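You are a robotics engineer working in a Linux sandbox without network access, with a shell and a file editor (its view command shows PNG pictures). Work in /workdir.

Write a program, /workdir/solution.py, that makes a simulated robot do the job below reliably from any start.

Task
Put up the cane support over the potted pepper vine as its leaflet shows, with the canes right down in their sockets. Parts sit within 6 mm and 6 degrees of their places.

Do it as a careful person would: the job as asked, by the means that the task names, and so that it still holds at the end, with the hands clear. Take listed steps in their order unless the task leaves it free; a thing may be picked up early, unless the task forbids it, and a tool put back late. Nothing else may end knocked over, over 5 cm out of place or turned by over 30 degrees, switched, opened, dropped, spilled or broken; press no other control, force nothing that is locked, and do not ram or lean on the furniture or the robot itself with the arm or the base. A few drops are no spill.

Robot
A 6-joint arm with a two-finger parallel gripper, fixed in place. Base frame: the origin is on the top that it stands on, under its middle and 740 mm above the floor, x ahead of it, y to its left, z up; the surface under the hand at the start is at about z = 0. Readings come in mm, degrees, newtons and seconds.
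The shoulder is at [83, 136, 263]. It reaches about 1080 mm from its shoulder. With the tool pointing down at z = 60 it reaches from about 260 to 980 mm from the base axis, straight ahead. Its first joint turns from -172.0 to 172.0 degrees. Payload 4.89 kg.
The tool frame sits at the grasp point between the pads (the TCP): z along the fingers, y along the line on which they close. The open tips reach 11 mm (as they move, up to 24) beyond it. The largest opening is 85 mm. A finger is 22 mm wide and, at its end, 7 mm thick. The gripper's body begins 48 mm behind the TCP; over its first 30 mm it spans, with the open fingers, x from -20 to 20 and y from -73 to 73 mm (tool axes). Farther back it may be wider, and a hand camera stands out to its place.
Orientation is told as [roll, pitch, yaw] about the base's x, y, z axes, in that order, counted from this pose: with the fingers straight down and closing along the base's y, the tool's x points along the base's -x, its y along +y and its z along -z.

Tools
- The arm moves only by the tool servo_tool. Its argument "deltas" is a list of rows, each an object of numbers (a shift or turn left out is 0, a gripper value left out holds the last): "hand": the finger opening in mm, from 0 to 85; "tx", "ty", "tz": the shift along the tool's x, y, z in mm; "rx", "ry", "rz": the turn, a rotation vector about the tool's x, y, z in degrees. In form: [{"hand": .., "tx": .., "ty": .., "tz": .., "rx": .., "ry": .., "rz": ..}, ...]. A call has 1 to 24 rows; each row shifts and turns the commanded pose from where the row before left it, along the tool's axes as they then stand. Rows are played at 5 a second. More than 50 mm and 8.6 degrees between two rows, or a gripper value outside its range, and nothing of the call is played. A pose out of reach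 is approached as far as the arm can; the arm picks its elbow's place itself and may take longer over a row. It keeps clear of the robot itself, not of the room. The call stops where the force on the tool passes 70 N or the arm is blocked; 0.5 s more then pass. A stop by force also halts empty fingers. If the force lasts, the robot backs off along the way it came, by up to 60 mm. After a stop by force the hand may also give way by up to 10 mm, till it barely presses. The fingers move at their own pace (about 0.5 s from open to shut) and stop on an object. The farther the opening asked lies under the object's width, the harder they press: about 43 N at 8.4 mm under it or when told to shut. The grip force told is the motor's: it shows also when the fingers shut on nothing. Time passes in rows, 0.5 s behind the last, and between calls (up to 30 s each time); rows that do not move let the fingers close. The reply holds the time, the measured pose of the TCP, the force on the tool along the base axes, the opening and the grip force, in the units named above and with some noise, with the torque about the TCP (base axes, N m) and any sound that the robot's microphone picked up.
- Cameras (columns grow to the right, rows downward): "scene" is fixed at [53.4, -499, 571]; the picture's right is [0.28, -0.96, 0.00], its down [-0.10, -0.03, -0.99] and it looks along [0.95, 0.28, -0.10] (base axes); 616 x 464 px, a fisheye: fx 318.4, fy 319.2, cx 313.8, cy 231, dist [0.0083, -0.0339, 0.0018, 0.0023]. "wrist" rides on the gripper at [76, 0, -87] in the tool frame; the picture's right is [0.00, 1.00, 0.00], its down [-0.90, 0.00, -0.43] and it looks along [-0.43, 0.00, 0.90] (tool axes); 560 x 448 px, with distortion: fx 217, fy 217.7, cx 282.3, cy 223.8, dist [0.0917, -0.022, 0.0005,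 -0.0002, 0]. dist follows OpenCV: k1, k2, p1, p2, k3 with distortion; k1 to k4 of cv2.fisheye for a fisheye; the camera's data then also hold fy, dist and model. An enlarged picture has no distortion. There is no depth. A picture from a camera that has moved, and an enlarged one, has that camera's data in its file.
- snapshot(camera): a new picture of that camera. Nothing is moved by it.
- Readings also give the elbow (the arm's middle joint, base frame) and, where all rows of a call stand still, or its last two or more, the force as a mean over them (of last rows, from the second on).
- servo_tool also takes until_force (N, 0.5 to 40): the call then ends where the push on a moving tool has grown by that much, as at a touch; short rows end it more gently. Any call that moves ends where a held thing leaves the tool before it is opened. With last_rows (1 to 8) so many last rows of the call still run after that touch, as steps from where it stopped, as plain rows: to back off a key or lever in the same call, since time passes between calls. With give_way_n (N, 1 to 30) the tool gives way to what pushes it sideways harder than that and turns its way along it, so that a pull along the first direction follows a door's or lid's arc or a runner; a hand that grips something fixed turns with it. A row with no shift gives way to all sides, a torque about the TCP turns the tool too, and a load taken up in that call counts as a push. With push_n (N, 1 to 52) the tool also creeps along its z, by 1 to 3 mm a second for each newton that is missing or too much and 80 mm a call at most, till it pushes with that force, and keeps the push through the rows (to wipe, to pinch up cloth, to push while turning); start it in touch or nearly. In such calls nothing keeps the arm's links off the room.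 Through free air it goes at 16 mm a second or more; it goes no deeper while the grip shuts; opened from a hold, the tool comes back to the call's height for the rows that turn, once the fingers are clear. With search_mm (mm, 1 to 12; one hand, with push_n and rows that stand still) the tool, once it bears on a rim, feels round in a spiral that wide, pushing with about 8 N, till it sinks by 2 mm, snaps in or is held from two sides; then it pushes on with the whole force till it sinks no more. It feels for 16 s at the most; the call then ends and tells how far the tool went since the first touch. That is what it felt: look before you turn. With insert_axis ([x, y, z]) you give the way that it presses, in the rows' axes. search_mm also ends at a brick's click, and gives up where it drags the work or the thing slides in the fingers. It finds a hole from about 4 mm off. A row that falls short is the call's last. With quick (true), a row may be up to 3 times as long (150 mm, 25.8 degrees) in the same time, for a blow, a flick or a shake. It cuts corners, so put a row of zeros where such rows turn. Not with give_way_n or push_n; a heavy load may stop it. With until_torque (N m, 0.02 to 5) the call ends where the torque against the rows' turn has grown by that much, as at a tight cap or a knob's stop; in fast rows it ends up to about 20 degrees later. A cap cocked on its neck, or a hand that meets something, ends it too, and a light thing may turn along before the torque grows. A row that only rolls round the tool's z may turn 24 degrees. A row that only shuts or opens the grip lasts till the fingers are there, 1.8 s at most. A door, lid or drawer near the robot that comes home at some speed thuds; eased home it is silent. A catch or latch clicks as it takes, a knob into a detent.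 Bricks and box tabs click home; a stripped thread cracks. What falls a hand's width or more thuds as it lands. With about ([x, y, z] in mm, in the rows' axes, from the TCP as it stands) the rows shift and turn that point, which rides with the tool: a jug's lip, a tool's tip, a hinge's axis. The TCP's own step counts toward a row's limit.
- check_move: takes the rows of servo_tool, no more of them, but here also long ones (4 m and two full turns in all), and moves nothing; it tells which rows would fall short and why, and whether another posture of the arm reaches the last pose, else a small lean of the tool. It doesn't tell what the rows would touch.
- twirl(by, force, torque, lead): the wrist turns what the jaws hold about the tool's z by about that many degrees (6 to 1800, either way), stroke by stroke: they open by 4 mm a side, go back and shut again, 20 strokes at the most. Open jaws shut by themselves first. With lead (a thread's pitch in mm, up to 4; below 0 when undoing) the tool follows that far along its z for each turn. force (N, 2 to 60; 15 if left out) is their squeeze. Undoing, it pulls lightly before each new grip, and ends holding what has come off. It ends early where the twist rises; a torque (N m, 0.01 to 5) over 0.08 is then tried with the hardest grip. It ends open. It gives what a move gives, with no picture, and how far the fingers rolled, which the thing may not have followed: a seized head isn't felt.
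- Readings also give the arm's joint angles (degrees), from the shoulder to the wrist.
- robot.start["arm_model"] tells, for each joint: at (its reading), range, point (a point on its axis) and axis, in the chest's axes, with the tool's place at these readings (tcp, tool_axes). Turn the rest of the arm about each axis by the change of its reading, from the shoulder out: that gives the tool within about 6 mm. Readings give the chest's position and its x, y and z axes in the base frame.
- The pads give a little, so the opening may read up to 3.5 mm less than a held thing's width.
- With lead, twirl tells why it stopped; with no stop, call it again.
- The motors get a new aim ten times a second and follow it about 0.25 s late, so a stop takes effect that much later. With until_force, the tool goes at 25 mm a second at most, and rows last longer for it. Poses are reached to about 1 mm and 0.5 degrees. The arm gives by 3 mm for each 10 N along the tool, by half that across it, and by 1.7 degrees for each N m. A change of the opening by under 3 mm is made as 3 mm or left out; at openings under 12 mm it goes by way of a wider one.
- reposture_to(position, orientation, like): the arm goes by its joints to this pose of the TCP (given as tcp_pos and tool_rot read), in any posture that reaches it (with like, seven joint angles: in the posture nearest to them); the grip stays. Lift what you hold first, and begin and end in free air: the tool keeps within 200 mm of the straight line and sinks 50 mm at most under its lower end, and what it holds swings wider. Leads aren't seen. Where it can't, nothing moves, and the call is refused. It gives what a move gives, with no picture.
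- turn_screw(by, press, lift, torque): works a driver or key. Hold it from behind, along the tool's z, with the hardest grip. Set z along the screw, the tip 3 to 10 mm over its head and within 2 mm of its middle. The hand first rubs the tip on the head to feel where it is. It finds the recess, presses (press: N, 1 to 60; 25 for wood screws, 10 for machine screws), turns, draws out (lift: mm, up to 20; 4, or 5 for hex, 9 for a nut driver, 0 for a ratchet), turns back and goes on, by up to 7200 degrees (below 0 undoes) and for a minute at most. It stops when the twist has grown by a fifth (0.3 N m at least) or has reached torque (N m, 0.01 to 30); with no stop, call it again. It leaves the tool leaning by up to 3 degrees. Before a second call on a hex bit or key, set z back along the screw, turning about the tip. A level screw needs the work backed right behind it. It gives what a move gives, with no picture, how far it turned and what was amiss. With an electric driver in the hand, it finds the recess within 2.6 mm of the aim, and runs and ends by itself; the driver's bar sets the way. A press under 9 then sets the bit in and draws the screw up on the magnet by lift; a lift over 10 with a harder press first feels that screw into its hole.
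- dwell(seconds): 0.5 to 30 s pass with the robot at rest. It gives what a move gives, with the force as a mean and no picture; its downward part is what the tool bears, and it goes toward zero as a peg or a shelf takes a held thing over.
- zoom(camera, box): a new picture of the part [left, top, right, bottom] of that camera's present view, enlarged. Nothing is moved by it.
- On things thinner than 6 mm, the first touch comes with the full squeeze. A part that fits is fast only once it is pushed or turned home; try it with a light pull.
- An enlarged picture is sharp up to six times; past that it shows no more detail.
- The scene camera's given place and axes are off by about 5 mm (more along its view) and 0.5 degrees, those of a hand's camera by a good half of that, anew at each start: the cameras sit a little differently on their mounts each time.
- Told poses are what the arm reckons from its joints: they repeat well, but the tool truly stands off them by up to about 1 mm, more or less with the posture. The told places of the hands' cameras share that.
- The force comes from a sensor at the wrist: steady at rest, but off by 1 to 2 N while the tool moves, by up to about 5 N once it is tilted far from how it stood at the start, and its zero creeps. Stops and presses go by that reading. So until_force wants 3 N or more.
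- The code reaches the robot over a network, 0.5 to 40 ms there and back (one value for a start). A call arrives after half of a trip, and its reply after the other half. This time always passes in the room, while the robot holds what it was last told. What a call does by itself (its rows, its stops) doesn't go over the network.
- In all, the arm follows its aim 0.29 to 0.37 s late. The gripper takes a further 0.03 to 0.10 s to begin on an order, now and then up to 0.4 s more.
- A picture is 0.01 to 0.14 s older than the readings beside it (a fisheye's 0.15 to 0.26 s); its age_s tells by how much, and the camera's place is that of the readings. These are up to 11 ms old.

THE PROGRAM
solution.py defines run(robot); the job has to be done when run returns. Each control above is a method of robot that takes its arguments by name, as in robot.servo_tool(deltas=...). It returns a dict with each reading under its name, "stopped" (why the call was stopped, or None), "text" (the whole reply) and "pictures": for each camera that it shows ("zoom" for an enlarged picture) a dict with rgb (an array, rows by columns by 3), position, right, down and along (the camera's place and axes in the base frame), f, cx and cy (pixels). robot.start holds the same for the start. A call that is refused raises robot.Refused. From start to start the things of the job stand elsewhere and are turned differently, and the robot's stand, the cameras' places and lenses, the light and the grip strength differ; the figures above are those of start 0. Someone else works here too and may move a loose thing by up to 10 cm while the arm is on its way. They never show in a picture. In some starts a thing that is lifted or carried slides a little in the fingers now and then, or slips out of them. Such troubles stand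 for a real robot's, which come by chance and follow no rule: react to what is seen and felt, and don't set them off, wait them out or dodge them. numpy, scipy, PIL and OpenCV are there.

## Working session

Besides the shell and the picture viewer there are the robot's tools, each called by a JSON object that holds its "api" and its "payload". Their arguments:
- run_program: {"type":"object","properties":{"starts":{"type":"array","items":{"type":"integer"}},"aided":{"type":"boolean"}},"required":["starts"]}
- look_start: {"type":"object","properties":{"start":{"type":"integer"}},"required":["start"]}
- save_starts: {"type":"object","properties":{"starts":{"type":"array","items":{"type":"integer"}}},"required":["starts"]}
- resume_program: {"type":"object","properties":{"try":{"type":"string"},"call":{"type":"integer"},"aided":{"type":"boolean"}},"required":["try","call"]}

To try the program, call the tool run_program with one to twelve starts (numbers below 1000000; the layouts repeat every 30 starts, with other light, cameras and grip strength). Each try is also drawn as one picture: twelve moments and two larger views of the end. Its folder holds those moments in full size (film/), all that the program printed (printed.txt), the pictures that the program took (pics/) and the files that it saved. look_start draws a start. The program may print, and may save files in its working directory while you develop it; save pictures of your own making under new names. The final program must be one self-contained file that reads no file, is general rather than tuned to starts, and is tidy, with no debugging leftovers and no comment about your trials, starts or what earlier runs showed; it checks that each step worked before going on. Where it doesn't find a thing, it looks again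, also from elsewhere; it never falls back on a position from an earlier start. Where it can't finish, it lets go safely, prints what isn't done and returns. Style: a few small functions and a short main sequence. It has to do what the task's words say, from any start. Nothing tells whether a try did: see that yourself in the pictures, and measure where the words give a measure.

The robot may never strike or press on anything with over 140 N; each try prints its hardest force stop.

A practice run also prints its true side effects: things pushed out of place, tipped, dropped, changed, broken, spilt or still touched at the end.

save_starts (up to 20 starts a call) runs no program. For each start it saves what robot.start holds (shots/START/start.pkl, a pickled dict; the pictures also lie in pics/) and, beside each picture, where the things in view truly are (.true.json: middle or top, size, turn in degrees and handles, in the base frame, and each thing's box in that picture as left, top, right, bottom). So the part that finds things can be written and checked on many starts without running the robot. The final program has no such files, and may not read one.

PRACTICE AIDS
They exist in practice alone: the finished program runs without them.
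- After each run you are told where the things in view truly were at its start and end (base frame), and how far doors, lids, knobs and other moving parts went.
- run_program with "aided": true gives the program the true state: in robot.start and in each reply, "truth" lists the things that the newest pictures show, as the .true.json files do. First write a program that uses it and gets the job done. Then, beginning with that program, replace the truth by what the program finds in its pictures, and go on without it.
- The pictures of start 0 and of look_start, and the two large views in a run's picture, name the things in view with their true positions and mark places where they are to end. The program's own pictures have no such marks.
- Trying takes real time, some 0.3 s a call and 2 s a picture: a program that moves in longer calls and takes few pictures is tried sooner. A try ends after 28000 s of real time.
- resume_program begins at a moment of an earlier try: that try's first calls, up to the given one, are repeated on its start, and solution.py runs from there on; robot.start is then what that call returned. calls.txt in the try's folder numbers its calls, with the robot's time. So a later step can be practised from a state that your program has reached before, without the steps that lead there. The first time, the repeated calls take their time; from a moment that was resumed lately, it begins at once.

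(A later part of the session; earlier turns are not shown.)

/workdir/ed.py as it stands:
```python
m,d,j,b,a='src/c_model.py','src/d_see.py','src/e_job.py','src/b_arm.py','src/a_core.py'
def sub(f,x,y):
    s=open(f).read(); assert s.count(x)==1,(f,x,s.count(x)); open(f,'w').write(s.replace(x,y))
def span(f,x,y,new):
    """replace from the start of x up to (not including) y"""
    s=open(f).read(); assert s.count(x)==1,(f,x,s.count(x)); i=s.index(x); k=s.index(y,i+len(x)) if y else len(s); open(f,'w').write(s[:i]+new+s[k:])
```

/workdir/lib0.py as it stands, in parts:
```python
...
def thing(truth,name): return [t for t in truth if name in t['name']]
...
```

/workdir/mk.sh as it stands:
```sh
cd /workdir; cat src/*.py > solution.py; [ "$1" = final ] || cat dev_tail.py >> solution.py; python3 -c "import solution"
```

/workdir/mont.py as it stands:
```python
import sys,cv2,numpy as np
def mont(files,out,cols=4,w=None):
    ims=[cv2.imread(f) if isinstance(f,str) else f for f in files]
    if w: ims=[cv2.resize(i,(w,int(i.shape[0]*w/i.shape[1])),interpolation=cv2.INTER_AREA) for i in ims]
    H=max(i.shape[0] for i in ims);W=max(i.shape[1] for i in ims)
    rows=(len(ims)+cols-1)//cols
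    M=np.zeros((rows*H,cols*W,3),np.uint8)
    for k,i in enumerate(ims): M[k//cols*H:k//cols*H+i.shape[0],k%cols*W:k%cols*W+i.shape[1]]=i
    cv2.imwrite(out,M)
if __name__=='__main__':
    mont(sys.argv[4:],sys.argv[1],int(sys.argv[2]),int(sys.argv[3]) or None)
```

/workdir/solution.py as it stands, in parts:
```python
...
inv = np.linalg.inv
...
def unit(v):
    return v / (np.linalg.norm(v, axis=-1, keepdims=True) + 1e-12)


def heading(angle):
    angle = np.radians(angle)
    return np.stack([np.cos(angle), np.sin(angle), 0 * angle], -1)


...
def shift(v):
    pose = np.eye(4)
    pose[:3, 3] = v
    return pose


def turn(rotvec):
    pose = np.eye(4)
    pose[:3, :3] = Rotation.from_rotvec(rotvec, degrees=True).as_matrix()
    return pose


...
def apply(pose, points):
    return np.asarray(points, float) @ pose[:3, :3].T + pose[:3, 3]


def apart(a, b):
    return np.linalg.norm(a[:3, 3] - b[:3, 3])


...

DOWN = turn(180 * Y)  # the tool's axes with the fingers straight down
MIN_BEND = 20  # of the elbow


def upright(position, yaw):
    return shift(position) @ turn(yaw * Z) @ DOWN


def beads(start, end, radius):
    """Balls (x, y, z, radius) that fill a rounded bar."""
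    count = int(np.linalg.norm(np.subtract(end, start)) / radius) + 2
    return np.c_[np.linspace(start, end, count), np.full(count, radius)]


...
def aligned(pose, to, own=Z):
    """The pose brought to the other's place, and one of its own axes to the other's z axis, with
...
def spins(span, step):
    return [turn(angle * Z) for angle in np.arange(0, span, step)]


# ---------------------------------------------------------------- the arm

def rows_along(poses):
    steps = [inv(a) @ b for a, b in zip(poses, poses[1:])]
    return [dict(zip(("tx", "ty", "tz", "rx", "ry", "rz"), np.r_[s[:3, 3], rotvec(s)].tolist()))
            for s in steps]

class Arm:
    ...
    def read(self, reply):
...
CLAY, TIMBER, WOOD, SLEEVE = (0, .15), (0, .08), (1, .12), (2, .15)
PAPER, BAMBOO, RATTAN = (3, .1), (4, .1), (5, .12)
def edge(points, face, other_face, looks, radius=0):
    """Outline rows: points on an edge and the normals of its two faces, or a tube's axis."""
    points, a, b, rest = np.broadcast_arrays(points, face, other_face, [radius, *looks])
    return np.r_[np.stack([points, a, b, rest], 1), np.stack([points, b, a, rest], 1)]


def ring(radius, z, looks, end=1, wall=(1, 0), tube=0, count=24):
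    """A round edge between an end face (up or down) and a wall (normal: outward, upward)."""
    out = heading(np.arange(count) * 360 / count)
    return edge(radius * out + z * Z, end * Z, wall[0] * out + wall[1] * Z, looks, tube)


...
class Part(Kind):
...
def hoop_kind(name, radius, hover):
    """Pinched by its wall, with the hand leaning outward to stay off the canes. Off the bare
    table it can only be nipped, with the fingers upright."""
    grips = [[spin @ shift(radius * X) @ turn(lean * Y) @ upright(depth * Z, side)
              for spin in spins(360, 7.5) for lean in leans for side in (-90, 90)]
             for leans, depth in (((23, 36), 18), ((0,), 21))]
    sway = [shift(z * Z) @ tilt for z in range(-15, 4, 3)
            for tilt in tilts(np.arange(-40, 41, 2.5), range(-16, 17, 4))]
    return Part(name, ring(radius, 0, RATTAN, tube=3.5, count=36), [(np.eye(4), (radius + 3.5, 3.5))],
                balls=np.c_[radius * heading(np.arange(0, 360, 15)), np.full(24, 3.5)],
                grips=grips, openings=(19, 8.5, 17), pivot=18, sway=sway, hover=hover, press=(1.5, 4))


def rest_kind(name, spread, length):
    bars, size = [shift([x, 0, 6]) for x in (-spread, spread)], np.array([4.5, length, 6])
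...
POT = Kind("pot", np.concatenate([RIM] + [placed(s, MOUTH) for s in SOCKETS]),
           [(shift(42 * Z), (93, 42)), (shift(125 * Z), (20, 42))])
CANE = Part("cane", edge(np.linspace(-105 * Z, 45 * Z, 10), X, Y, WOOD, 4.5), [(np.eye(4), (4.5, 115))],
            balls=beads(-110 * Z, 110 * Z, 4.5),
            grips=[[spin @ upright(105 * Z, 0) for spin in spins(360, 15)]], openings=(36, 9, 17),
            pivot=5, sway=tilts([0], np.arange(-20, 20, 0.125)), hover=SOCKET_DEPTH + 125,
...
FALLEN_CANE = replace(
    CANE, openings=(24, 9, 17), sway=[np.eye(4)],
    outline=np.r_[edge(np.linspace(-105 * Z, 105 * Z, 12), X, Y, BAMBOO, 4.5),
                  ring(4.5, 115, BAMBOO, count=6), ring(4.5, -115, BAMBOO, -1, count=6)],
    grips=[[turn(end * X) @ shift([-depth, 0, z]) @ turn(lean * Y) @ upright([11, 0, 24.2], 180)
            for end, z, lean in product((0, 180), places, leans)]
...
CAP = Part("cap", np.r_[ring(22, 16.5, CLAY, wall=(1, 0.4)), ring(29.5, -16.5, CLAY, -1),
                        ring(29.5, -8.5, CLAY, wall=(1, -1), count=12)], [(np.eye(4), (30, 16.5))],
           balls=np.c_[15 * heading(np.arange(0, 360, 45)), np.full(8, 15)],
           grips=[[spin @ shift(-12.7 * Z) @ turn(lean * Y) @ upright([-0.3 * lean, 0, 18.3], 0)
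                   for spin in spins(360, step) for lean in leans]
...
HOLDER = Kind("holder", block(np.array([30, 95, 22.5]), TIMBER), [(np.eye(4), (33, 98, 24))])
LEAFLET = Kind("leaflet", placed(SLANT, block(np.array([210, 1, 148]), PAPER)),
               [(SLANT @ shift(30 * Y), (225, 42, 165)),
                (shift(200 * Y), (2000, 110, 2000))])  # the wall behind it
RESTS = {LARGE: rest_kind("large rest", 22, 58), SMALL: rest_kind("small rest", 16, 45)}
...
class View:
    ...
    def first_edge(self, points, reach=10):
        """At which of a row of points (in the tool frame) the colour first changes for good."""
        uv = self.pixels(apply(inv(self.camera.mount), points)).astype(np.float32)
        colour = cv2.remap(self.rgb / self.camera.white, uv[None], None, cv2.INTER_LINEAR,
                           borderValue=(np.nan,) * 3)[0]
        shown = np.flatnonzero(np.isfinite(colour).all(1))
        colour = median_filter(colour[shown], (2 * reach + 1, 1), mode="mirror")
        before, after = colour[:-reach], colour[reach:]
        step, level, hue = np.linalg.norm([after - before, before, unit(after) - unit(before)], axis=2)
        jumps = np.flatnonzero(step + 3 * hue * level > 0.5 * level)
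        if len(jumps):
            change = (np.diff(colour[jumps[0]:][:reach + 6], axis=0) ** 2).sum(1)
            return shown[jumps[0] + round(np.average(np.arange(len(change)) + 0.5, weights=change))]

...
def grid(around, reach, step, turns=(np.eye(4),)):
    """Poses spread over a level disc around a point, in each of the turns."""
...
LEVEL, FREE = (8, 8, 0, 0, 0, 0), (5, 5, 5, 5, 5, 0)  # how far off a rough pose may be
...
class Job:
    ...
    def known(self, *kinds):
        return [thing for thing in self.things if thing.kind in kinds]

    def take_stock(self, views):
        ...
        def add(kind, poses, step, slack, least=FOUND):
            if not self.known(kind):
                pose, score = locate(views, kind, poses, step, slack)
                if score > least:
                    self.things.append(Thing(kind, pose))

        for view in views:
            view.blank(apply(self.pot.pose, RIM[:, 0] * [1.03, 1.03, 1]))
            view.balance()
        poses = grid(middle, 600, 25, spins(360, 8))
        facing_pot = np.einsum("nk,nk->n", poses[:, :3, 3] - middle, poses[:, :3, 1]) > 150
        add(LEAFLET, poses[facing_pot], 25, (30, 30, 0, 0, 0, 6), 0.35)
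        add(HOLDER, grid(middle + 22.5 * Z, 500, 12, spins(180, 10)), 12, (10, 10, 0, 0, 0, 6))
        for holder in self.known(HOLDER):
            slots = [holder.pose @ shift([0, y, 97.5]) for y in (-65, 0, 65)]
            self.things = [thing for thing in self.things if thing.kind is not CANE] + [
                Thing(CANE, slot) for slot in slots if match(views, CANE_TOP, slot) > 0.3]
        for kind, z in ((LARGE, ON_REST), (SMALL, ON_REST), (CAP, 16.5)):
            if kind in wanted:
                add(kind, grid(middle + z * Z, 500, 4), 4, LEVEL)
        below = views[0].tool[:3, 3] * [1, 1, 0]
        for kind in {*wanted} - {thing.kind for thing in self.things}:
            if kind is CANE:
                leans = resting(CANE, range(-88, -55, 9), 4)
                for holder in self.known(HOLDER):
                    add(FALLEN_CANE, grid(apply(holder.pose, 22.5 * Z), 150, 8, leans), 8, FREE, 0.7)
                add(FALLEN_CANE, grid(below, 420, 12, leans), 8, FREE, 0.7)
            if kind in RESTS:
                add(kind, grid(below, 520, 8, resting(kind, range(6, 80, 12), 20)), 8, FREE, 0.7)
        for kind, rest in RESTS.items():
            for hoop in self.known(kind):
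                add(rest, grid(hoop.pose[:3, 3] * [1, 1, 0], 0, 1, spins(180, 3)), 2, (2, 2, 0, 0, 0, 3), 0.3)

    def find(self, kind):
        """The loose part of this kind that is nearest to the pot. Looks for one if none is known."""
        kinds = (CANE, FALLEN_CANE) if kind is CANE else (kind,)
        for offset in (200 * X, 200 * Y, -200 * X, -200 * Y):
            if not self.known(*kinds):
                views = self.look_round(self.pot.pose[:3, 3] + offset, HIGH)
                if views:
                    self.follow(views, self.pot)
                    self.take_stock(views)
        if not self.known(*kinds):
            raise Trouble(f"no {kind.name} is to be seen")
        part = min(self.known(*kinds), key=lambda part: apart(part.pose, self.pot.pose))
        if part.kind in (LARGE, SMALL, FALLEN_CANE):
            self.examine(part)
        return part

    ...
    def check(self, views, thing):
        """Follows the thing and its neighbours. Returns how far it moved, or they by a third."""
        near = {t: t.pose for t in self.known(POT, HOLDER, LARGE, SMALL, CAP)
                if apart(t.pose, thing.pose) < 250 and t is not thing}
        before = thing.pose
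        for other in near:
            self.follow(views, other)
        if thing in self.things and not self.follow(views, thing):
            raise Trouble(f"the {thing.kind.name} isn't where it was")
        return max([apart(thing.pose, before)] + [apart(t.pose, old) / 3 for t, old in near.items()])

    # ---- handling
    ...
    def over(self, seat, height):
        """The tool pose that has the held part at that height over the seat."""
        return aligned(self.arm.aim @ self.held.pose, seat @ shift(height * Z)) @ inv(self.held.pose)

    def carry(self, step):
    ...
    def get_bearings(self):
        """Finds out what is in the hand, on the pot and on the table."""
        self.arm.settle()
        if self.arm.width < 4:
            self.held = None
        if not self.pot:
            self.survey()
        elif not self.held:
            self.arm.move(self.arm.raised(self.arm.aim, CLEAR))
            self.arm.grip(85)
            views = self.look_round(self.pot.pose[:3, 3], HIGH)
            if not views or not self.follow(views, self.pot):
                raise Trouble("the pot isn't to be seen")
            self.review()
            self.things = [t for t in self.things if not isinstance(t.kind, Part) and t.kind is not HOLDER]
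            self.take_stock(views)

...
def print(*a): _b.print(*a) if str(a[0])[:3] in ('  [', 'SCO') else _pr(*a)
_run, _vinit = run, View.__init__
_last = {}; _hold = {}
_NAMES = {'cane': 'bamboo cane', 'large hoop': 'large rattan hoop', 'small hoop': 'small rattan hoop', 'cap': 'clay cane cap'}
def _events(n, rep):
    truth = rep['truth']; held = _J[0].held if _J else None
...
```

```bash
cd /workdir && cat > e20.py <<'E'
from ed import *
sub(m,'''    return Part(name, ring(radius, 0, RATTAN, tube=3.5, count=36), [(np.eye(4), (radius + 3.5, 3.5))],
                balls=np.c_[radius * heading(np.arange(0, 360, 15)), np.full(24, 3.5)],
                grips=grips, openings=(19, 8.5, 17), pivot=18, sway=sway, hover=hover, press=(1.5, 4))
''','''    return Part(name, ring(radius, 0, RATTAN, tube=3.5, count=36),
                solids=[(np.eye(4), (radius + 3.5, 3.5))],
                balls=np.c_[radius * heading(np.arange(0, 360, 15)), np.full(24, 3.5)],
                grips=grips, openings=(19, 8.5, 17), pivot=18, sway=sway, hover=hover,
                press=(1.5, 4))
''')
sub(m,'''CANE = Part("cane", edge(np.linspace(-105 * Z, 45 * Z, 10), X, Y, WOOD, 4.5), [(np.eye(4), (4.5, 115))],
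            balls=beads(-110 * Z, 110 * Z, 4.5),
''','''CANE = Part("cane", edge(np.linspace(-105 * Z, 45 * Z, 10), X, Y, WOOD, 4.5),
            solids=[(np.eye(4), (4.5, 115))], balls=beads(-110 * Z, 110 * Z, 4.5),
''')
sub(m,'''                        ring(29.5, -8.5, CLAY, wall=(1, -1), count=12)], [(np.eye(4), (30, 16.5))],
''','''                        ring(29.5, -8.5, CLAY, wall=(1, -1), count=12)],
           solids=[(np.eye(4), (30, 16.5))],
''')
sub(m,'''           [(shift(42 * Z), (93, 42)), (shift(125 * Z), (20, 42))])
''','''           [(shift(42 * Z), (93, 42)),     # the pot
            (shift(125 * Z), (20, 42))])   # and its vine
''')
sub(d,'''        step, level, hue = np.linalg.norm([after - before, before, unit(after) - unit(before)], axis=2)
''','''        step, level = np.linalg.norm([after - before, before], axis=2)
        hue = np.linalg.norm(unit(after) - unit(before), axis=1)
''')
sub(j,'''                for holder in self.known(HOLDER):
                    add(FALLEN_CANE, grid(apply(holder.pose, 22.5 * Z), 150, 8, leans), 8, FREE, 0.7)
''','''                for top in [apply(holder.pose, 22.5 * Z) for holder in self.known(HOLDER)]:
                    add(FALLEN_CANE, grid(top, 150, 8, leans), 8, FREE, 0.7)
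''')
sub(j,'''                add(rest, grid(hoop.pose[:3, 3] * [1, 1, 0], 0, 1, spins(180, 3)), 2, (2, 2, 0, 0, 0, 3), 0.3)
''','''                poses = grid(hoop.pose[:3, 3] * [1, 1, 0], 0, 1, spins(180, 3))
                add(rest, poses, 2, (2, 2, 0, 0, 0, 3), 0.3)
''')
sub(j,'''        """The loose part of this kind that is nearest to the pot. Looks for one if none is known."""
''','''        """The loose part of this kind nearest to the pot. Looks for one if none is known."""
''')
sub(j,'''        return max([apart(thing.pose, before)] + [apart(t.pose, old) / 3 for t, old in near.items()])
''','''        moved = [apart(other.pose, old) / 3 for other, old in near.items()]
        return max([apart(thing.pose, before), *moved])
''')
sub(j,'''        return aligned(self.arm.aim @ self.held.pose, seat @ shift(height * Z)) @ inv(self.held.pose)
''','''        own = self.held.pose
        return aligned(self.arm.aim @ own, seat @ shift(height * Z)) @ inv(own)
''')
sub(j,'''            self.things = [t for t in self.things if not isinstance(t.kind, Part) and t.kind is not HOLDER]
''','''            self.things = self.known(POT, LEAFLET, *RESTS.values())
''')
sub(a,'''DOWN = turn(180 * Y)  # the tool's axes with the fingers straight down
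MIN_BEND = 20  # of the elbow


def upright''','''def upright''')
sub(a,'''DOWN''' if False else '''def upright(position, yaw):
    return''','''DOWN = turn(180 * Y)  # the tool's axes with the fingers straight down


def upright(position, yaw):
    return''')
sub(b,'''# ---------------------------------------------------------------- the arm

''','''# ---------------------------------------------------------------- the arm

MIN_BEND = 20  # of the elbow


''')
E
python3 e20.py; sh mk.sh final; awk 'length>100{print FILENAME": "FNR": "length}' src/*.py
python3 - <<'E'
import ast,re,collections
s=open('/workdir/solution.py').read(); t=ast.parse(s)
defs=set()
for n in ast.walk(t):
    if isinstance(n,(ast.FunctionDef,ast.ClassDef)): defs.add(n.name)
    if isinstance(n,ast.Name) and isinstance(n.ctx,ast.Store): defs.add(n.id)
    if isinstance(n,ast.Attribute) and isinstance(n.ctx,ast.Store): defs.add(n.attr)
    if isinstance(n,ast.alias): defs.add(n.asname or n.name)
    if isinstance(n,ast.arg): defs.add(n.arg)
use=collections.Counter()
for n in ast.walk(t):
    if isinstance(n,ast.Name) and isinstance(n.ctx,ast.Load): use[n.id]+=1
    if isinstance(n,ast.Attribute) and isinstance(n.ctx,ast.Load): use[n.attr]+=1
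print([d for d in defs if not use[d]])
print(sorted([(n.end_lineno-n.lineno+1,n.name) for n in ast.walk(t) if isinstance(n,ast.FunctionDef)])[-10:])
E
```

```text
['run', '_', '__init__']
[(19, 'set_down'), (20, 'misses'), (20, 'run'), (21, 'fit'), (21, 'survey'), (22, 'follow'), (22, 'review'), (23, 'carry'), (26, 'pick'), (38, 'take_stock')]
```

```bash
cd /workdir && sh mk.sh && grep -c truth src/*.py
```

```text
src/a_core.py:0
src/b_arm.py:0
src/c_model.py:0
src/d_see.py:0
src/e_job.py:0
```

{"api": "run_program", "payload": {"starts": [283,284,285,286,287,288,289,290,292,293,294,295], "aided": true}}

```text
start 283: the program ran to its end; ended at 470 s after 317 calls; force stops 0; side effects: none; picture: runs/062_start283/film.png
truly, at the start (base frame, mm): pepper vine pot middle [462.0, -271.0, 84.0], turned -175.0 degrees; bamboo cane middle [746.0, -320.0, 120.0], turned 173.0 degrees; bamboo cane middle [738.0, -384.0, 120.0], turned 173.0 degrees; bamboo cane middle [731.0, -449.0, 120.0], turned 173.0 degrees; large rattan hoop middle [248.0, -248.0, 16.0], turned -172.0 degrees; small rattan hoop middle [630.0, -348.0, 16.0], turned 170.0 degrees; clay cane cap middle [551.0, -511.0, 17.0], turned 177.0 degrees; small hoop rest middle [630.0, -348.0, 6.0], turned 170.0 degrees; large hoop rest middle [248.0, -248.0, 6.0], turned -172.0 degrees
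truly, at the end (base frame, mm): pepper vine pot middle [462.0, -271.0, 84.0], turned -175.0 degrees; bamboo cane middle [492.0, -250.0, 142.0], turned -29.0 degrees; bamboo cane middle [429.0, -255.0, 142.0], turned 75.0 degrees; bamboo cane middle [465.0, -307.0, 142.0], turned 90.0 degrees; large rattan hoop middle [462.0, -271.0, 130.0], turned 142.0 degrees; small rattan hoop middle [462.0, -271.0, 188.0], turned -162.0 degrees; clay cane cap middle [461.0, -270.0, 244.0], turned 172.0 degrees
  [317] The cane support is up.
SCORE 6 ['large  r0 z130 t2', 'small  r0 z188 t0']

start 284: the program ran to its end; ended at 500 s after 342 calls; force stops 0; side effects: none; picture: runs/062_start284/film.png
truly, at the start (base frame, mm): pepper vine pot middle [372.0, -347.0, 84.0], turned -178.0 degrees; bamboo cane middle [646.0, -183.0, 120.0], turned -167.0 degrees; bamboo cane middle [661.0, -246.0, 120.0], turned -167.0 degrees; bamboo cane middle [676.0, -309.0, 120.0], turned -167.0 degrees; large rattan hoop middle [175.0, -331.0, 16.0], turned 168.0 degrees; small rattan hoop middle [529.0, -430.0, 16.0], turned 174.0 degrees; clay cane cap middle [315.0, -161.0, 17.0], turned 7.0 degrees; pepper vine support leaflet middle [100.0, -582.0, 133.0], turned -179.0 degrees; large hoop rest middle [175.0, -331.0, 6.0], turned 168.0 degrees
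truly, at the end (base frame, mm): pepper vine pot middle [393.0, -433.0, 84.0], turned -178.0 degrees; bamboo cane middle [394.0, -471.0, 142.0], turned 91.0 degrees; bamboo cane middle [361.0, -416.0, 142.0], turned 90.0 degrees; bamboo cane middle [424.0, -413.0, 142.0], turned -20.0 degrees; large rattan hoop middle [394.0, -434.0, 131.0], turned 146.0 degrees; small rattan hoop middle [394.0, -434.0, 190.0], turned 149.0 degrees; clay cane cap middle [393.0, -433.0, 244.0], turned 0.0 degrees; pepper vine support leaflet middle [100.0, -582.0, 133.0], turned -179.0 degrees
  [19] EVENT pepper vine pot [ 372. -347.   84.] -> [ 388. -411.   84.] yaw -178.0 -178.0 tilt 0
  [20] EVENT pepper vine pot [ 388. -411.   84.] -> [ 393. -433.   84.] yaw -178.0 -178.0 tilt 0
  [29] Trouble: the pictures of the pot don't agree.
  [229] INHAND large hoop [-1. 44. 35.] -> [-1. 47. 24.] z 138.0 tilt 13 w 8.8
  [342] The cane support is up.
SCORE 6 ['large  r1 z131 t3', 'small  r1 z190 t1']

start 285: the program ran to its end; ended at 464 s after 312 calls; force stops 0; side effects: none; picture: runs/062_start285/film.png
truly, at the start (base frame, mm): pepper vine pot middle [470.0, -285.0, 84.0], turned -180.0 degrees; bamboo cane middle [794.0, -130.0, 120.0], turned 168.0 degrees; bamboo cane middle [781.0, -194.0, 120.0], turned 168.0 degrees; bamboo cane middle [767.0, -257.0, 120.0], turned 168.0 degrees; large rattan hoop middle [258.0, -293.0, 16.0], turned 146.0 degrees; small rattan hoop middle [656.0, -329.0, 16.0], turned -148.0 degrees; clay cane cap middle [512.0, -68.0, 17.0], turned 87.0 degrees; small hoop rest middle [656.0, -329.0, 6.0], turned -148.0 degrees; large hoop rest middle [258.0, -293.0, 6.0], turned 146.0 degrees; cane holder middle [781.0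, -194.0, 23.0], turned 168.0 degrees; pepper vine support leaflet middle [176.0, -539.0, 133.0], turned 180.0 degrees
truly, at the end (base frame, mm): pepper vine pot middle [470.0, -285.0, 84.0], turned 180.0 degrees; bamboo cane middle [470.0, -322.0, 142.0], turned 59.0 degrees; bamboo cane middle [438.0, -267.0, 142.0], turned 54.0 degrees; bamboo cane middle [502.0, -267.0, 142.0], turned -52.0 degrees; large rattan hoop middle [470.0, -285.0, 130.0], turned 153.0 degrees; small rattan hoop middle [470.0, -285.0, 188.0], turned -178.0 degrees; clay cane cap middle [470.0, -285.0, 244.0], turned 63.0 degrees
  [312] The cane support is up.
SCORE 6 ['large  r0 z130 t4', 'small  r0 z188 t1']

start 286: the program ran to its end; ended at 484 s after 323 calls; force stops 0; side effects: none; picture: runs/062_start286/film.png
truly, at the start (base frame, mm): pepper vine pot middle [412.0, -308.0, 84.0], turned 178.0 degrees; bamboo cane middle [680.0, -150.0, 120.0], turned -162.0 degrees; bamboo cane middle [699.0, -212.0, 120.0], turned -162.0 degrees; bamboo cane middle [719.0, -273.0, 120.0], turned -162.0 degrees; large rattan hoop middle [224.0, -393.0, 16.0], turned 166.0 degrees; small rattan hoop middle [603.0, -420.0, 16.0], turned 169.0 degrees; clay cane cap middle [403.0, -462.0, 17.0], turned 8.0 degrees; cane holder middle [700.0, -212.0, 23.0], turned -162.0 degrees
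truly, at the end (base frame, mm): pepper vine pot middle [412.0, -308.0, 84.0], turned 178.0 degrees; bamboo cane middle [411.0, -345.0, 142.0], turned 96.0 degrees; bamboo cane middle [444.0, -291.0, 142.0], turned -23.0 degrees; bamboo cane middle [381.0, -289.0, 142.0], turned 86.0 degrees; large rattan hoop middle [412.0, -309.0, 130.0], turned 147.0 degrees; small rattan hoop middle [412.0, -309.0, 188.0], turned 143.0 degrees; clay cane cap middle [412.0, -309.0, 244.0], turned 19.0 degrees
  [323] The cane support is up.
SCORE 6 ['large  r1 z130 t3', 'small  r1 z188 t2']

start 287: the program ran to its end; ended at 467 s after 324 calls; force stops 0; side effects: none; picture: runs/062_start287/film.png
truly, at the start (base frame, mm): pepper vine pot middle [473.0, -300.0, 84.0], turned -178.0 degrees; bamboo cane middle [690.0, -157.0, 120.0], turned -179.0 degrees; bamboo cane middle [691.0, -222.0, 120.0], turned -179.0 degrees; bamboo cane middle [691.0, -287.0, 120.0], turned -179.0 degrees; large rattan hoop middle [271.0, -250.0, 16.0], turned 175.0 degrees; small rattan hoop middle [568.0, -456.0, 16.0], turned -173.0 degrees; clay cane cap middle [544.0, -117.0, 17.0], turned 128.0 degrees; large hoop rest middle [271.0, -250.0, 6.0], turned 175.0 degrees; pepper vine support leaflet middle [181.0, -524.0, 133.0], turned 180.0 degrees; small hoop rest middle [568.0, -456.0, 6.0], turned -173.0 degrees
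truly, at the end (base frame, mm): pepper vine pot middle [473.0, -300.0, 84.0], turned -178.0 degrees; bamboo cane middle [474.0, -337.0, 142.0], turned 76.0 degrees; bamboo cane middle [441.0, -283.0, 142.0], turned 72.0 degrees; bamboo cane middle [504.0, -280.0, 142.0], turned -30.0 degrees; large rattan hoop middle [473.0, -301.0, 130.0], turned 169.0 degrees; small rattan hoop middle [474.0, -300.0, 189.0], turned 157.0 degrees; clay cane cap middle [473.0, -300.0, 244.0], turned 105.0 degrees
  [324] The cane support is up.
SCORE 6 ['large  r1 z130 t3', 'small  r1 z189 t2']

start 288: the program ran to its end; ended at 463 s after 318 calls; force stops 0; side effects: none; picture: runs/062_start288/film.png
truly, at the start (base frame, mm): pepper vine pot middle [420.0, -360.0, 84.0], turned -177.0 degrees; bamboo cane middle [683.0, -382.0, 120.0], turned -129.0 degrees; bamboo cane middle [734.0, -422.0, 120.0], turned -129.0 degrees; bamboo cane middle [785.0, -463.0, 120.0], turned -129.0 degrees; large rattan hoop middle [210.0, -312.0, 16.0], turned -173.0 degrees; small rattan hoop middle [583.0, -409.0, 16.0], turned -172.0 degrees; clay cane cap middle [481.0, -198.0, 17.0], turned 93.0 degrees
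truly, at the end (base frame, mm): pepper vine pot middle [420.0, -360.0, 84.0], turned -177.0 degrees; bamboo cane middle [451.0, -341.0, 142.0], turned -4.0 degrees; bamboo cane middle [421.0, -397.0, 142.0], turned 139.0 degrees; large rattan hoop middle [420.0, -361.0, 130.0], turned 144.0 degrees; small rattan hoop middle [420.0, -360.0, 188.0], turned -169.0 degrees; clay cane cap middle [420.0, -360.0, 244.0], turned 77.0 degrees
  [318] The cane support is up.
SCORE 6 ['large  r1 z130 t0', 'small  r0 z188 t0']

start 289: the program ran to its end; ended at 460 s after 303 calls; force stops 0; side effects: none; picture: runs/062_start289/film.png
truly, at the start (base frame, mm): pepper vine pot middle [301.0, -479.0, 84.0], turned -85.0 degrees; bamboo cane middle [319.0, -145.0, 120.0], turned -101.0 degrees; bamboo cane middle [383.0, -157.0, 120.0], turned -101.0 degrees; bamboo cane middle [446.0, -169.0, 120.0], turned -101.0 degrees; large rattan hoop middle [313.0, -699.0, 16.0], turned -97.0 degrees; small rattan hoop middle [478.0, -393.0, 16.0], turned -119.0 degrees; clay cane cap middle [149.0, -448.0, 17.0], turned 5.0 degrees
truly, at the end (base frame, mm): pepper vine pot middle [301.0, -479.0, 84.0], turned -85.0 degrees; bamboo cane middle [280.0, -449.0, 142.0], turned 153.0 degrees; bamboo cane middle [338.0, -476.0, 142.0], turned 104.0 degrees; bamboo cane middle [286.0, -513.0, 142.0], turned 141.0 degrees; large rattan hoop middle [302.0, -479.0, 130.0], turned -144.0 degrees; small rattan hoop middle [302.0, -479.0, 187.0], turned -121.0 degrees; clay cane cap middle [302.0, -480.0, 243.0], turned 20.0 degrees
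  [303] The cane support is up.
SCORE 6 ['large  r1 z130 t2', 'small  r1 z187 t1']

start 290: the program ran to its end; ended at 456 s after 323 calls; force stops 0; side effects: none; picture: runs/062_start290/film.png
truly, at the start (base frame, mm): pepper vine pot middle [372.0, -321.0, 84.0], turned -172.0 degrees; bamboo cane middle [698.0, -220.0, 120.0], turned -179.0 degrees; bamboo cane middle [699.0, -285.0, 120.0], turned -179.0 degrees; bamboo cane middle [701.0, -350.0, 120.0], turned -179.0 degrees; large rattan hoop middle [167.0, -369.0, 16.0], turned 175.0 degrees; small rattan hoop middle [585.0, -344.0, 16.0], turned 178.0 degrees; clay cane cap middle [521.0, -147.0, 17.0], turned 32.0 degrees; small hoop rest middle [585.0, -344.0, 6.0], turned 178.0 degrees
truly, at the end (base frame, mm): pepper vine pot middle [372.0, -321.0, 84.0], turned -172.0 degrees; bamboo cane middle [378.0, -357.0, 142.0], turned 90.0 degrees; bamboo cane middle [401.0, -298.0, 142.0], turned -24.0 degrees; bamboo cane middle [338.0, -307.0, 142.0], turned 80.0 degrees; large rattan hoop middle [373.0, -321.0, 130.0], turned 177.0 degrees; small rattan hoop middle [373.0, -321.0, 187.0], turned -159.0 degrees; clay cane cap middle [372.0, -321.0, 244.0], turned 1.0 degrees
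  [323] The cane support is up.
SCORE 6 ['large  r1 z130 t2', 'small  r1 z187 t1']

start 292: the program ran to its end; ended at 460 s after 317 calls; force stops 0; side effects: none; picture: runs/062_start292/film.png
truly, at the start (base frame, mm): pepper vine pot middle [368.0, -337.0, 84.0], turned -175.0 degrees; bamboo cane middle [583.0, -144.0, 120.0], turned -128.0 degrees; bamboo cane middle [634.0, -184.0, 120.0], turned -128.0 degrees; bamboo cane middle [686.0, -224.0, 120.0], turned -128.0 degrees; large rattan hoop middle [183.0, -396.0, 16.0], turned 175.0 degrees; small rattan hoop middle [577.0, -414.0, 16.0], turned -157.0 degrees; clay cane cap middle [688.0, -338.0, 17.0], turned 104.0 degrees; cane holder middle [635.0, -184.0, 23.0], turned -128.0 degrees
truly, at the end (base frame, mm): pepper vine pot middle [368.0, -337.0, 84.0], turned -175.0 degrees; bamboo cane middle [398.0, -316.0, 142.0], turned 2.0 degrees; bamboo cane middle [335.0, -321.0, 142.0], turned 117.0 degrees; bamboo cane middle [371.0, -374.0, 142.0], turned 138.0 degrees; large rattan hoop middle [368.0, -337.0, 130.0], turned -172.0 degrees; small rattan hoop middle [368.0, -337.0, 188.0], turned -178.0 degrees; clay cane cap middle [368.0, -338.0, 244.0], turned 79.0 degrees
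  [317] The cane support is up.
SCORE 6 ['large  r0 z130 t2', 'small  r0 z188 t1']

start 293: the program ran to its end; ended at 496 s after 349 calls; force stops 0; side effects: none; picture: runs/062_start293/film.png
truly, at the start (base frame, mm): pepper vine pot middle [373.0, -192.0, 84.0], turned -177.0 degrees; bamboo cane middle [664.0, -205.0, 120.0], turned -145.0 degrees; bamboo cane middle [702.0, -258.0, 120.0], turned -145.0 degrees; bamboo cane middle [739.0, -311.0, 120.0], turned -145.0 degrees; large rattan hoop middle [200.0, -252.0, 16.0], turned -178.0 degrees; small rattan hoop middle [540.0, -380.0, 16.0], turned 178.0 degrees; clay cane cap middle [542.0, -62.0, 17.0], turned 97.0 degrees; cane holder middle [702.0, -258.0, 23.0], turned -145.0 degrees; small hoop rest middle [540.0, -380.0, 6.0], turned 178.0 degrees
truly, at the end (base frame, mm): pepper vine pot middle [360.0, -286.0, 84.0], turned -176.0 degrees; bamboo cane middle [391.0, -265.0, 142.0], turned 3.0 degrees; bamboo cane middle [327.0, -270.0, 142.0], turned 99.0 degrees; bamboo cane middle [363.0, -323.0, 142.0], turned 124.0 degrees; large rattan hoop middle [361.0, -286.0, 130.0], turned -131.0 degrees; small rattan hoop middle [361.0, -287.0, 189.0], turned 153.0 degrees; clay cane cap middle [360.0, -288.0, 244.0], turned 53.0 degrees
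  [19] EVENT pepper vine pot [ 373. -192.   84.] -> [ 363. -264.   84.] yaw -177.0 -176.0 tilt 0
  [20] EVENT pepper vine pot [ 363. -264.   84.] -> [ 360. -286.   84.] yaw -176.0 -176.0 tilt 0
  [29] Trouble: the pictures of the pot don't agree.
  [349] The cane support is up.
SCORE 6 ['large  r1 z130 t2', 'small  r1 z189 t2']

start 294: the program ran to its end; ended at 473 s after 324 calls; force stops 0; side effects: none; picture: runs/062_start294/film.png
truly, at the start (base frame, mm): pepper vine pot middle [337.0, -482.0, 84.0], turned -100.0 degrees; bamboo cane middle [289.0, -224.0, 120.0], turned -90.0 degrees; bamboo cane middle [354.0, -224.0, 120.0], turned -90.0 degrees; bamboo cane middle [419.0, -224.0, 120.0], turned -90.0 degrees; large rattan hoop middle [354.0, -690.0, 16.0], turned -117.0 degrees; small rattan hoop middle [387.0, -310.0, 16.0], turned -90.0 degrees; clay cane cap middle [504.0, -423.0, 17.0], turned 16.0 degrees; cane holder middle [354.0, -223.0, 23.0], turned -90.0 degrees; small hoop rest middle [387.0, -310.0, 6.0], turned -90.0 degrees
truly, at the end (base frame, mm): pepper vine pot middle [337.0, -482.0, 84.0], turned -100.0 degrees; bamboo cane middle [313.0, -510.0, 142.0], turned -93.0 degrees; bamboo cane middle [324.0, -447.0, 142.0], turned -9.0 degrees; bamboo cane middle [373.0, -488.0, 142.0], turned -91.0 degrees; large rattan hoop middle [337.0, -482.0, 131.0], turned -59.0 degrees; small rattan hoop middle [337.0, -481.0, 188.0], turned -103.0 degrees; clay cane cap middle [337.0, -482.0, 244.0], turned 0.0 degrees
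  [324] The cane support is up.
SCORE 6 ['large  r0 z131 t2', 'small  r1 z188 t1']

start 295: the program ran to its end; ended at 444 s after 311 calls; force stops 0; side effects: none; picture: runs/062_start295/film.png
truly, at the start (base frame, mm): pepper vine pot middle [416.0, -361.0, 84.0], turned 180.0 degrees; bamboo cane middle [690.0, -315.0, 120.0], turned 173.0 degrees; bamboo cane middle [682.0, -379.0, 120.0], turned 173.0 degrees; bamboo cane middle [674.0, -444.0, 120.0], turned 173.0 degrees; large rattan hoop middle [228.0, -289.0, 16.0], turned -156.0 degrees; small rattan hoop middle [575.0, -477.0, 16.0], turned -178.0 degrees; clay cane cap middle [470.0, -524.0, 17.0], turned -142.0 degrees; large hoop rest middle [228.0, -289.0, 6.0], turned -156.0 degrees; pepper vine support leaflet middle [163.0, -585.0, 133.0], turned -179.0 degrees; small hoop rest middle [575.0, -477.0, 6.0], turned -178.0 degrees; cane holder middle [683.0, -379.0, 23.0], turned 173.0 degrees
truly, at the end (base frame, mm): pepper vine pot middle [416.0, -361.0, 84.0], turned 180.0 degrees; bamboo cane middle [415.0, -397.0, 142.0], turned 75.0 degrees; bamboo cane middle [448.0, -343.0, 142.0], turned -33.0 degrees; bamboo cane middle [384.0, -342.0, 142.0], turned 69.0 degrees; large rattan hoop middle [416.0, -361.0, 130.0], turned 151.0 degrees; small rattan hoop middle [416.0, -361.0, 187.0], turned -177.0 degrees; clay cane cap middle [414.0, -362.0, 243.0], turned -117.0 degrees
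  [311] The cane support is up.
SCORE 6 ['large  r0 z130 t4', 'small  r0 z187 t1']
```

```bash
cd /workdir && sh mk.sh final && cp solution.py final_v1.py && grep -n -E 'truth|pickle|open\(|print\(' solution.py; ls runs/062_start295 runs/062_start295/film runs/009*
```

```text
1087:            print(f"Trouble: {trouble}.")
1094:        print(f"The hand isn't clear: {trouble}.")
1096:    print(f"Not in place: {', '.join(left)}." if left else "The cane support is up.")
runs/009_start27:
calls.txt
film
film.png
pics
printed.txt
solution.py

runs/062_start295:
calls.txt
film
film.png
log.pkl
pics
printed.txt
rev.pkl
shots.pkl
solution.py

runs/062_start295/film:
00_0s.png
01_28s.png
02_57s.png
03_84s.png
04_106s.png
05_135s.png
06_161s.png
07_206s.png
08_245s.png
09_312s.png
10_367s.png
11_444s.png
```

{"api": "run_program", "payload": {"starts": [3000,3001,3002,3003,3004,3005,3006,3007,3008,3009]}}

```text
start 3000: the program ran to its end; ended at 453 s after 313 calls; force stops 0; side effects: none; picture: runs/063_start3000/film.png
truly, at the start (base frame, mm): pepper vine pot middle [468.0, -354.0, 84.0], turned -180.0 degrees; bamboo cane middle [741.0, -224.0, 120.0], turned -171.0 degrees; bamboo cane middle [751.0, -288.0, 120.0], turned -171.0 degrees; bamboo cane middle [762.0, -352.0, 120.0], turned -171.0 degrees; large rattan hoop middle [288.0, -385.0, 16.0], turned -151.0 degrees; small rattan hoop middle [643.0, -416.0, 16.0], turned 174.0 degrees; clay cane cap middle [572.0, -207.0, 17.0], turned -38.0 degrees; pepper vine support leaflet middle [214.0, -583.0, 133.0], turned 180.0 degrees; large hoop rest middle [288.0, -385.0, 6.0], turned -151.0 degrees
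truly, at the end (base frame, mm): pepper vine pot middle [468.0, -354.0, 84.0], turned -180.0 degrees; bamboo cane middle [467.0, -391.0, 142.0], turned 88.0 degrees; bamboo cane middle [500.0, -335.0, 142.0], turned -22.0 degrees; bamboo cane middle [436.0, -336.0, 142.0], turned 87.0 degrees; large rattan hoop middle [468.0, -354.0, 131.0], turned -151.0 degrees; small rattan hoop middle [468.0, -354.0, 190.0], turned 142.0 degrees; clay cane cap middle [468.0, -354.0, 244.0], turned -62.0 degrees
The cane support is up.

start 3001: the program ran to its end; ended at 465 s after 328 calls; force stops 0; side effects: none; picture: runs/063_start3001/film.png
truly, at the start (base frame, mm): pepper vine pot middle [329.0, -287.0, 84.0], turned -179.0 degrees; bamboo cane middle [609.0, -123.0, 120.0], turned 178.0 degrees; bamboo cane middle [606.0, -188.0, 120.0], turned 178.0 degrees; bamboo cane middle [604.0, -253.0, 120.0], turned 178.0 degrees; large rattan hoop middle [148.0, -274.0, 16.0], turned -151.0 degrees; small rattan hoop middle [354.0, -478.0, 16.0], turned 151.0 degrees; clay cane cap middle [378.0, -74.0, 17.0], turned -138.0 degrees
truly, at the end (base frame, mm): pepper vine pot middle [329.0, -287.0, 84.0], turned -179.0 degrees; bamboo cane middle [329.0, -324.0, 142.0], turned 75.0 degrees; bamboo cane middle [297.0, -269.0, 142.0], turned 74.0 degrees; bamboo cane middle [360.0, -267.0, 142.0], turned -40.0 degrees; large rattan hoop middle [329.0, -286.0, 131.0], turned -118.0 degrees; small rattan hoop middle [329.0, -287.0, 189.0], turned 149.0 degrees; clay cane cap middle [328.0, -286.0, 244.0], turned -162.0 degrees
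The cane support is up.

start 3002: the program ran to its end; ended at 565 s after 388 calls; force stops 0; side effects: none; picture: runs/063_start3002/film.png
truly, at the start (base frame, mm): pepper vine pot middle [419.0, -311.0, 84.0], turned 174.0 degrees; bamboo cane middle [631.0, -119.0, 120.0], turned -132.0 degrees; bamboo cane middle [679.0, -163.0, 120.0], turned -132.0 degrees; bamboo cane middle [727.0, -207.0, 120.0], turned -132.0 degrees; large rattan hoop middle [215.0, -312.0, 16.0], turned 165.0 degrees; small rattan hoop middle [496.0, -479.0, 16.0], turned -155.0 degrees; clay cane cap middle [514.0, -129.0, 17.0], turned 73.0 degrees; pepper vine support leaflet middle [153.0, -528.0, 133.0], turned 179.0 degrees; large hoop rest middle [215.0, -312.0, 6.0], turned 165.0 degrees; small hoop rest middle [496.0, -479.0, 6.0], turned -155.0 degrees
truly, at the end (base frame, mm): pepper vine pot middle [419.0, -311.0, 84.0], turned 174.0 degrees; bamboo cane middle [452.0, -295.0, 142.0], turned -7.0 degrees; bamboo cane middle [389.0, -289.0, 142.0], turned 93.0 degrees; bamboo cane middle [415.0, -347.0, 142.0], turned 115.0 degrees; large rattan hoop middle [419.0, -311.0, 130.0], turned 171.0 degrees; small rattan hoop middle [419.0, -311.0, 189.0], turned 154.0 degrees; clay cane cap middle [419.0, -311.0, 244.0], turned 43.0 degrees
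Trouble: a move fell short (stopped in row 1: the held thing left the tool).
The cane support is up.

start 3003: the program ran to its end; ended at 499 s after 343 calls; force stops 0; side effects: none; picture: runs/063_start3003/film.png
truly, at the start (base frame, mm): pepper vine pot middle [417.0, -353.0, 84.0], turned -178.0 degrees; bamboo cane middle [716.0, -322.0, 120.0], turned -174.0 degrees; bamboo cane middle [723.0, -387.0, 120.0], turned -174.0 degrees; bamboo cane middle [730.0, -452.0, 120.0], turned -174.0 degrees; large rattan hoop middle [220.0, -395.0, 16.0], turned -176.0 degrees; small rattan hoop middle [574.0, -462.0, 16.0], turned 168.0 degrees; clay cane cap middle [611.0, -262.0, 17.0], turned 6.0 degrees
truly, at the end (base frame, mm): pepper vine pot middle [480.0, -327.0, 84.0], turned -179.0 degrees; bamboo cane middle [512.0, -308.0, 142.0], turned -26.0 degrees; bamboo cane middle [448.0, -309.0, 142.0], turned 88.0 degrees; bamboo cane middle [481.0, -363.0, 142.0], turned 104.0 degrees; large rattan hoop middle [480.0, -326.0, 130.0], turned 154.0 degrees; small rattan hoop middle [480.0, -326.0, 188.0], turned 71.0 degrees; clay cane cap middle [481.0, -326.0, 244.0], turned -8.0 degrees
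Trouble: the pictures of the pot don't agree.
The cane support is up.

start 3004: the program ran to its end; ended at 477 s after 318 calls; force stops 0; side effects: none; picture: runs/063_start3004/film.png
truly, at the start (base frame, mm): pepper vine pot middle [464.0, -341.0, 84.0], turned -178.0 degrees; bamboo cane middle [759.0, -245.0, 120.0], turned 173.0 degrees; bamboo cane middle [751.0, -310.0, 120.0], turned 173.0 degrees; bamboo cane middle [743.0, -374.0, 120.0], turned 173.0 degrees; large rattan hoop middle [282.0, -319.0, 16.0], turned -177.0 degrees; small rattan hoop middle [579.0, -515.0, 16.0], turned -157.0 degrees; clay cane cap middle [570.0, -118.0, 17.0], turned 168.0 degrees; large hoop rest middle [282.0, -319.0, 6.0], turned -177.0 degrees
truly, at the end (base frame, mm): pepper vine pot middle [464.0, -341.0, 84.0], turned -178.0 degrees; bamboo cane middle [464.0, -378.0, 142.0], turned 76.0 degrees; bamboo cane middle [431.0, -324.0, 142.0], turned 71.0 degrees; bamboo cane middle [495.0, -321.0, 142.0], turned -27.0 degrees; large rattan hoop middle [464.0, -341.0, 131.0], turned -158.0 degrees; small rattan hoop middle [464.0, -341.0, 188.0], turned 153.0 degrees; clay cane cap middle [464.0, -341.0, 244.0], turned 142.0 degrees; pepper vine support leaflet middle [230.0, -572.0, 133.0], turned -180.0 degrees
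The cane support is up.

start 3005: the program ran to its end; ended at 495 s after 334 calls; force stops 0; side effects: none; picture: runs/063_start3005/film.png
truly, at the start (base frame, mm): pepper vine pot middle [461.0, -251.0, 84.0], turned 177.0 degrees; bamboo cane middle [728.0, -228.0, 120.0], turned -155.0 degrees; bamboo cane middle [755.0, -287.0, 120.0], turned -155.0 degrees; bamboo cane middle [783.0, -346.0, 120.0], turned -155.0 degrees; large rattan hoop middle [264.0, -286.0, 16.0], turned 178.0 degrees; small rattan hoop middle [615.0, -377.0, 16.0], turned -179.0 degrees; clay cane cap middle [626.0, -175.0, 17.0], turned -150.0 degrees; pepper vine support leaflet middle [219.0, -526.0, 133.0], turned 177.0 degrees; large hoop rest middle [264.0, -286.0, 6.0], turned 178.0 degrees
truly, at the end (base frame, mm): pepper vine pot middle [461.0, -251.0, 84.0], turned 177.0 degrees; bamboo cane middle [493.0, -233.0, 142.0], turned -24.0 degrees; bamboo cane middle [430.0, -231.0, 142.0], turned 86.0 degrees; bamboo cane middle [458.0, -288.0, 142.0], turned 96.0 degrees; large rattan hoop middle [461.0, -251.0, 131.0], turned -168.0 degrees; small rattan hoop middle [461.0, -251.0, 189.0], turned 164.0 degrees; clay cane cap middle [461.0, -251.0, 244.0], turned 179.0 degrees
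The cane support is up.

start 3006: the program ran to its end; ended at 536 s after 358 calls; force stops 0; side effects: none; picture: runs/063_start3006/film.png
truly, at the start (base frame, mm): pepper vine pot middle [507.0, -165.0, 84.0], turned -49.0 degrees; bamboo cane middle [246.0, 21.0, 120.0], turned -63.0 degrees; bamboo cane middle [304.0, 50.0, 120.0], turned -63.0 degrees; bamboo cane middle [362.0, 79.0, 120.0], turned -63.0 degrees; large rattan hoop middle [628.0, -357.0, 16.0], turned -77.0 degrees; small rattan hoop middle [598.0, 20.0, 16.0], turned -76.0 degrees; clay cane cap middle [300.0, -241.0, 17.0], turned 162.0 degrees; cane holder middle [304.0, 50.0, 23.0], turned -63.0 degrees; small hoop rest middle [598.0, 20.0, 6.0], turned -76.0 degrees
truly, at the end (base frame, mm): pepper vine pot middle [507.0, -165.0, 84.0], turned -49.0 degrees; bamboo cane middle [514.0, -201.0, 142.0], turned -138.0 degrees; bamboo cane middle [472.0, -153.0, 142.0], turned -114.0 degrees; bamboo cane middle [535.0, -141.0, 142.0], turned 33.0 degrees; large rattan hoop middle [507.0, -165.0, 130.0], turned -22.0 degrees; small rattan hoop middle [507.0, -165.0, 188.0], turned -102.0 degrees; clay cane cap middle [507.0, -166.0, 244.0], turned -167.0 degrees
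Trouble: a move fell short (stopped in row 5: the held thing left the tool).
The cane support is up.

start 3007: the program ran to its end; ended at 676 s after 446 calls; force stops 0; side effects: none; picture: runs/063_start3007/film.png
truly, at the start (base frame, mm): pepper vine pot middle [591.0, -101.0, 84.0], turned -49.0 degrees; bamboo cane middle [322.0, -35.0, 120.0], turned -30.0 degrees; bamboo cane middle [354.0, 21.0, 120.0], turned -30.0 degrees; bamboo cane middle [387.0, 77.0, 120.0], turned -30.0 degrees; large rattan hoop middle [688.0, -298.0, 16.0], turned -43.0 degrees; small rattan hoop middle [544.0, 81.0, 16.0], turned -63.0 degrees; clay cane cap middle [432.0, -185.0, 17.0], turned -55.0 degrees; small hoop rest middle [544.0, 81.0, 6.0], turned -63.0 degrees; cane holder middle [354.0, 21.0, 23.0], turned -30.0 degrees
truly, at the end (base frame, mm): pepper vine pot middle [591.0, -101.0, 84.0], turned -49.0 degrees; bamboo cane middle [599.0, -137.0, 142.0], turned -114.0 degrees; bamboo cane middle [619.0, -76.0, 142.0], turned 146.0 degrees; bamboo cane middle [556.0, -89.0, 142.0], turned -160.0 degrees; large rattan hoop middle [591.0, -101.0, 130.0], turned -152.0 degrees; small rattan hoop middle [591.0, -101.0, 188.0], turned -95.0 degrees; clay cane cap middle [591.0, -101.0, 244.0], turned -34.0 degrees
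Trouble: a move fell short (stopped in row 6: the held thing left the tool).
Trouble: the large hoop isn't seen in its place.
The cane support is up.

start 3008: the program ran to its end; ended at 551 s after 371 calls; force stops 0; side effects: none; picture: runs/063_start3008/film.png
truly, at the start (base frame, mm): pepper vine pot middle [371.0, -359.0, 84.0], turned -174.0 degrees; bamboo cane middle [670.0, -383.0, 120.0], turned 173.0 degrees; bamboo cane middle [662.0, -448.0, 120.0], turned 173.0 degrees; bamboo cane middle [654.0, -512.0, 120.0], turned 173.0 degrees; large rattan hoop middle [154.0, -296.0, 16.0], turned 173.0 degrees; small rattan hoop middle [550.0, -486.0, 16.0], turned -165.0 degrees; clay cane cap middle [392.0, -198.0, 17.0], turned 29.0 degrees
truly, at the end (base frame, mm): pepper vine pot middle [371.0, -359.0, 84.0], turned -174.0 degrees; bamboo cane middle [402.0, -337.0, 142.0], turned -44.0 degrees; bamboo cane middle [338.0, -344.0, 142.0], turned 79.0 degrees; bamboo cane middle [375.0, -395.0, 142.0], turned 88.0 degrees; large rattan hoop middle [372.0, -358.0, 131.0], turned 142.0 degrees; small rattan hoop middle [372.0, -358.0, 189.0], turned -147.0 degrees; clay cane cap middle [370.0, -358.0, 244.0], turned 15.0 degrees
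Trouble: a move fell short (stopped in row 5: the held thing left the tool).
The cane support is up.

start 3009: the program ran to its end; ended at 456 s after 305 calls; force stops 0; side effects: none; picture: runs/063_start3009/film.png
truly, at the start (base frame, mm): pepper vine pot middle [310.0, -483.0, 84.0], turned -100.0 degrees; bamboo cane middle [363.0, -193.0, 120.0], turned -86.0 degrees; bamboo cane middle [427.0, -188.0, 120.0], turned -86.0 degrees; bamboo cane middle [492.0, -184.0, 120.0], turned -86.0 degrees; large rattan hoop middle [340.0, -688.0, 16.0], turned -86.0 degrees; small rattan hoop middle [351.0, -301.0, 16.0], turned -108.0 degrees; clay cane cap middle [561.0, -439.0, 17.0], turned 52.0 degrees; large hoop rest middle [340.0, -688.0, 6.0], turned -86.0 degrees; small hoop rest middle [351.0, -301.0, 6.0], turned -108.0 degrees
truly, at the end (base frame, mm): pepper vine pot middle [310.0, -483.0, 84.0], turned -100.0 degrees; bamboo cane middle [297.0, -448.0, 142.0], turned -168.0 degrees; bamboo cane middle [286.0, -511.0, 142.0], turned 169.0 degrees; bamboo cane middle [346.0, -489.0, 142.0], turned -100.0 degrees; large rattan hoop middle [309.0, -483.0, 130.0], turned -27.0 degrees; small rattan hoop middle [309.0, -483.0, 187.0], turned -89.0 degrees; clay cane cap middle [310.0, -482.0, 244.0], turned 26.0 degrees
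The cane support is up.
```

```bash
cd /workdir && ls runs/063_start3007/pics | tail -8; cat > endm.py <<'E'
import sys,glob,cv2,numpy as np,os
from mont import mont
ims=[]
for d in sorted(glob.glob(f'runs/{sys.argv[1]}_*')):
    f=sorted(glob.glob(d+'/pics/*zoom*.png')+glob.glob(d+'/pics/*zoom*.jpg'))
    im=cv2.resize(cv2.imread(f[-2]),(560,448)); cv2.putText(im,d[9:],(5,24),0,.8,(0,255,255),2); ims.append(im)
mont(ims,'pics/m1.png',5 if len(ims)<=10 else 4,380)
E
python3 endm.py 063
```

```text
471_wrist.json
471_wrist.png
483_zoom.json
483_zoom.png
487_zoom.json
487_zoom.png
492_zoom.json
492_zoom.png
```

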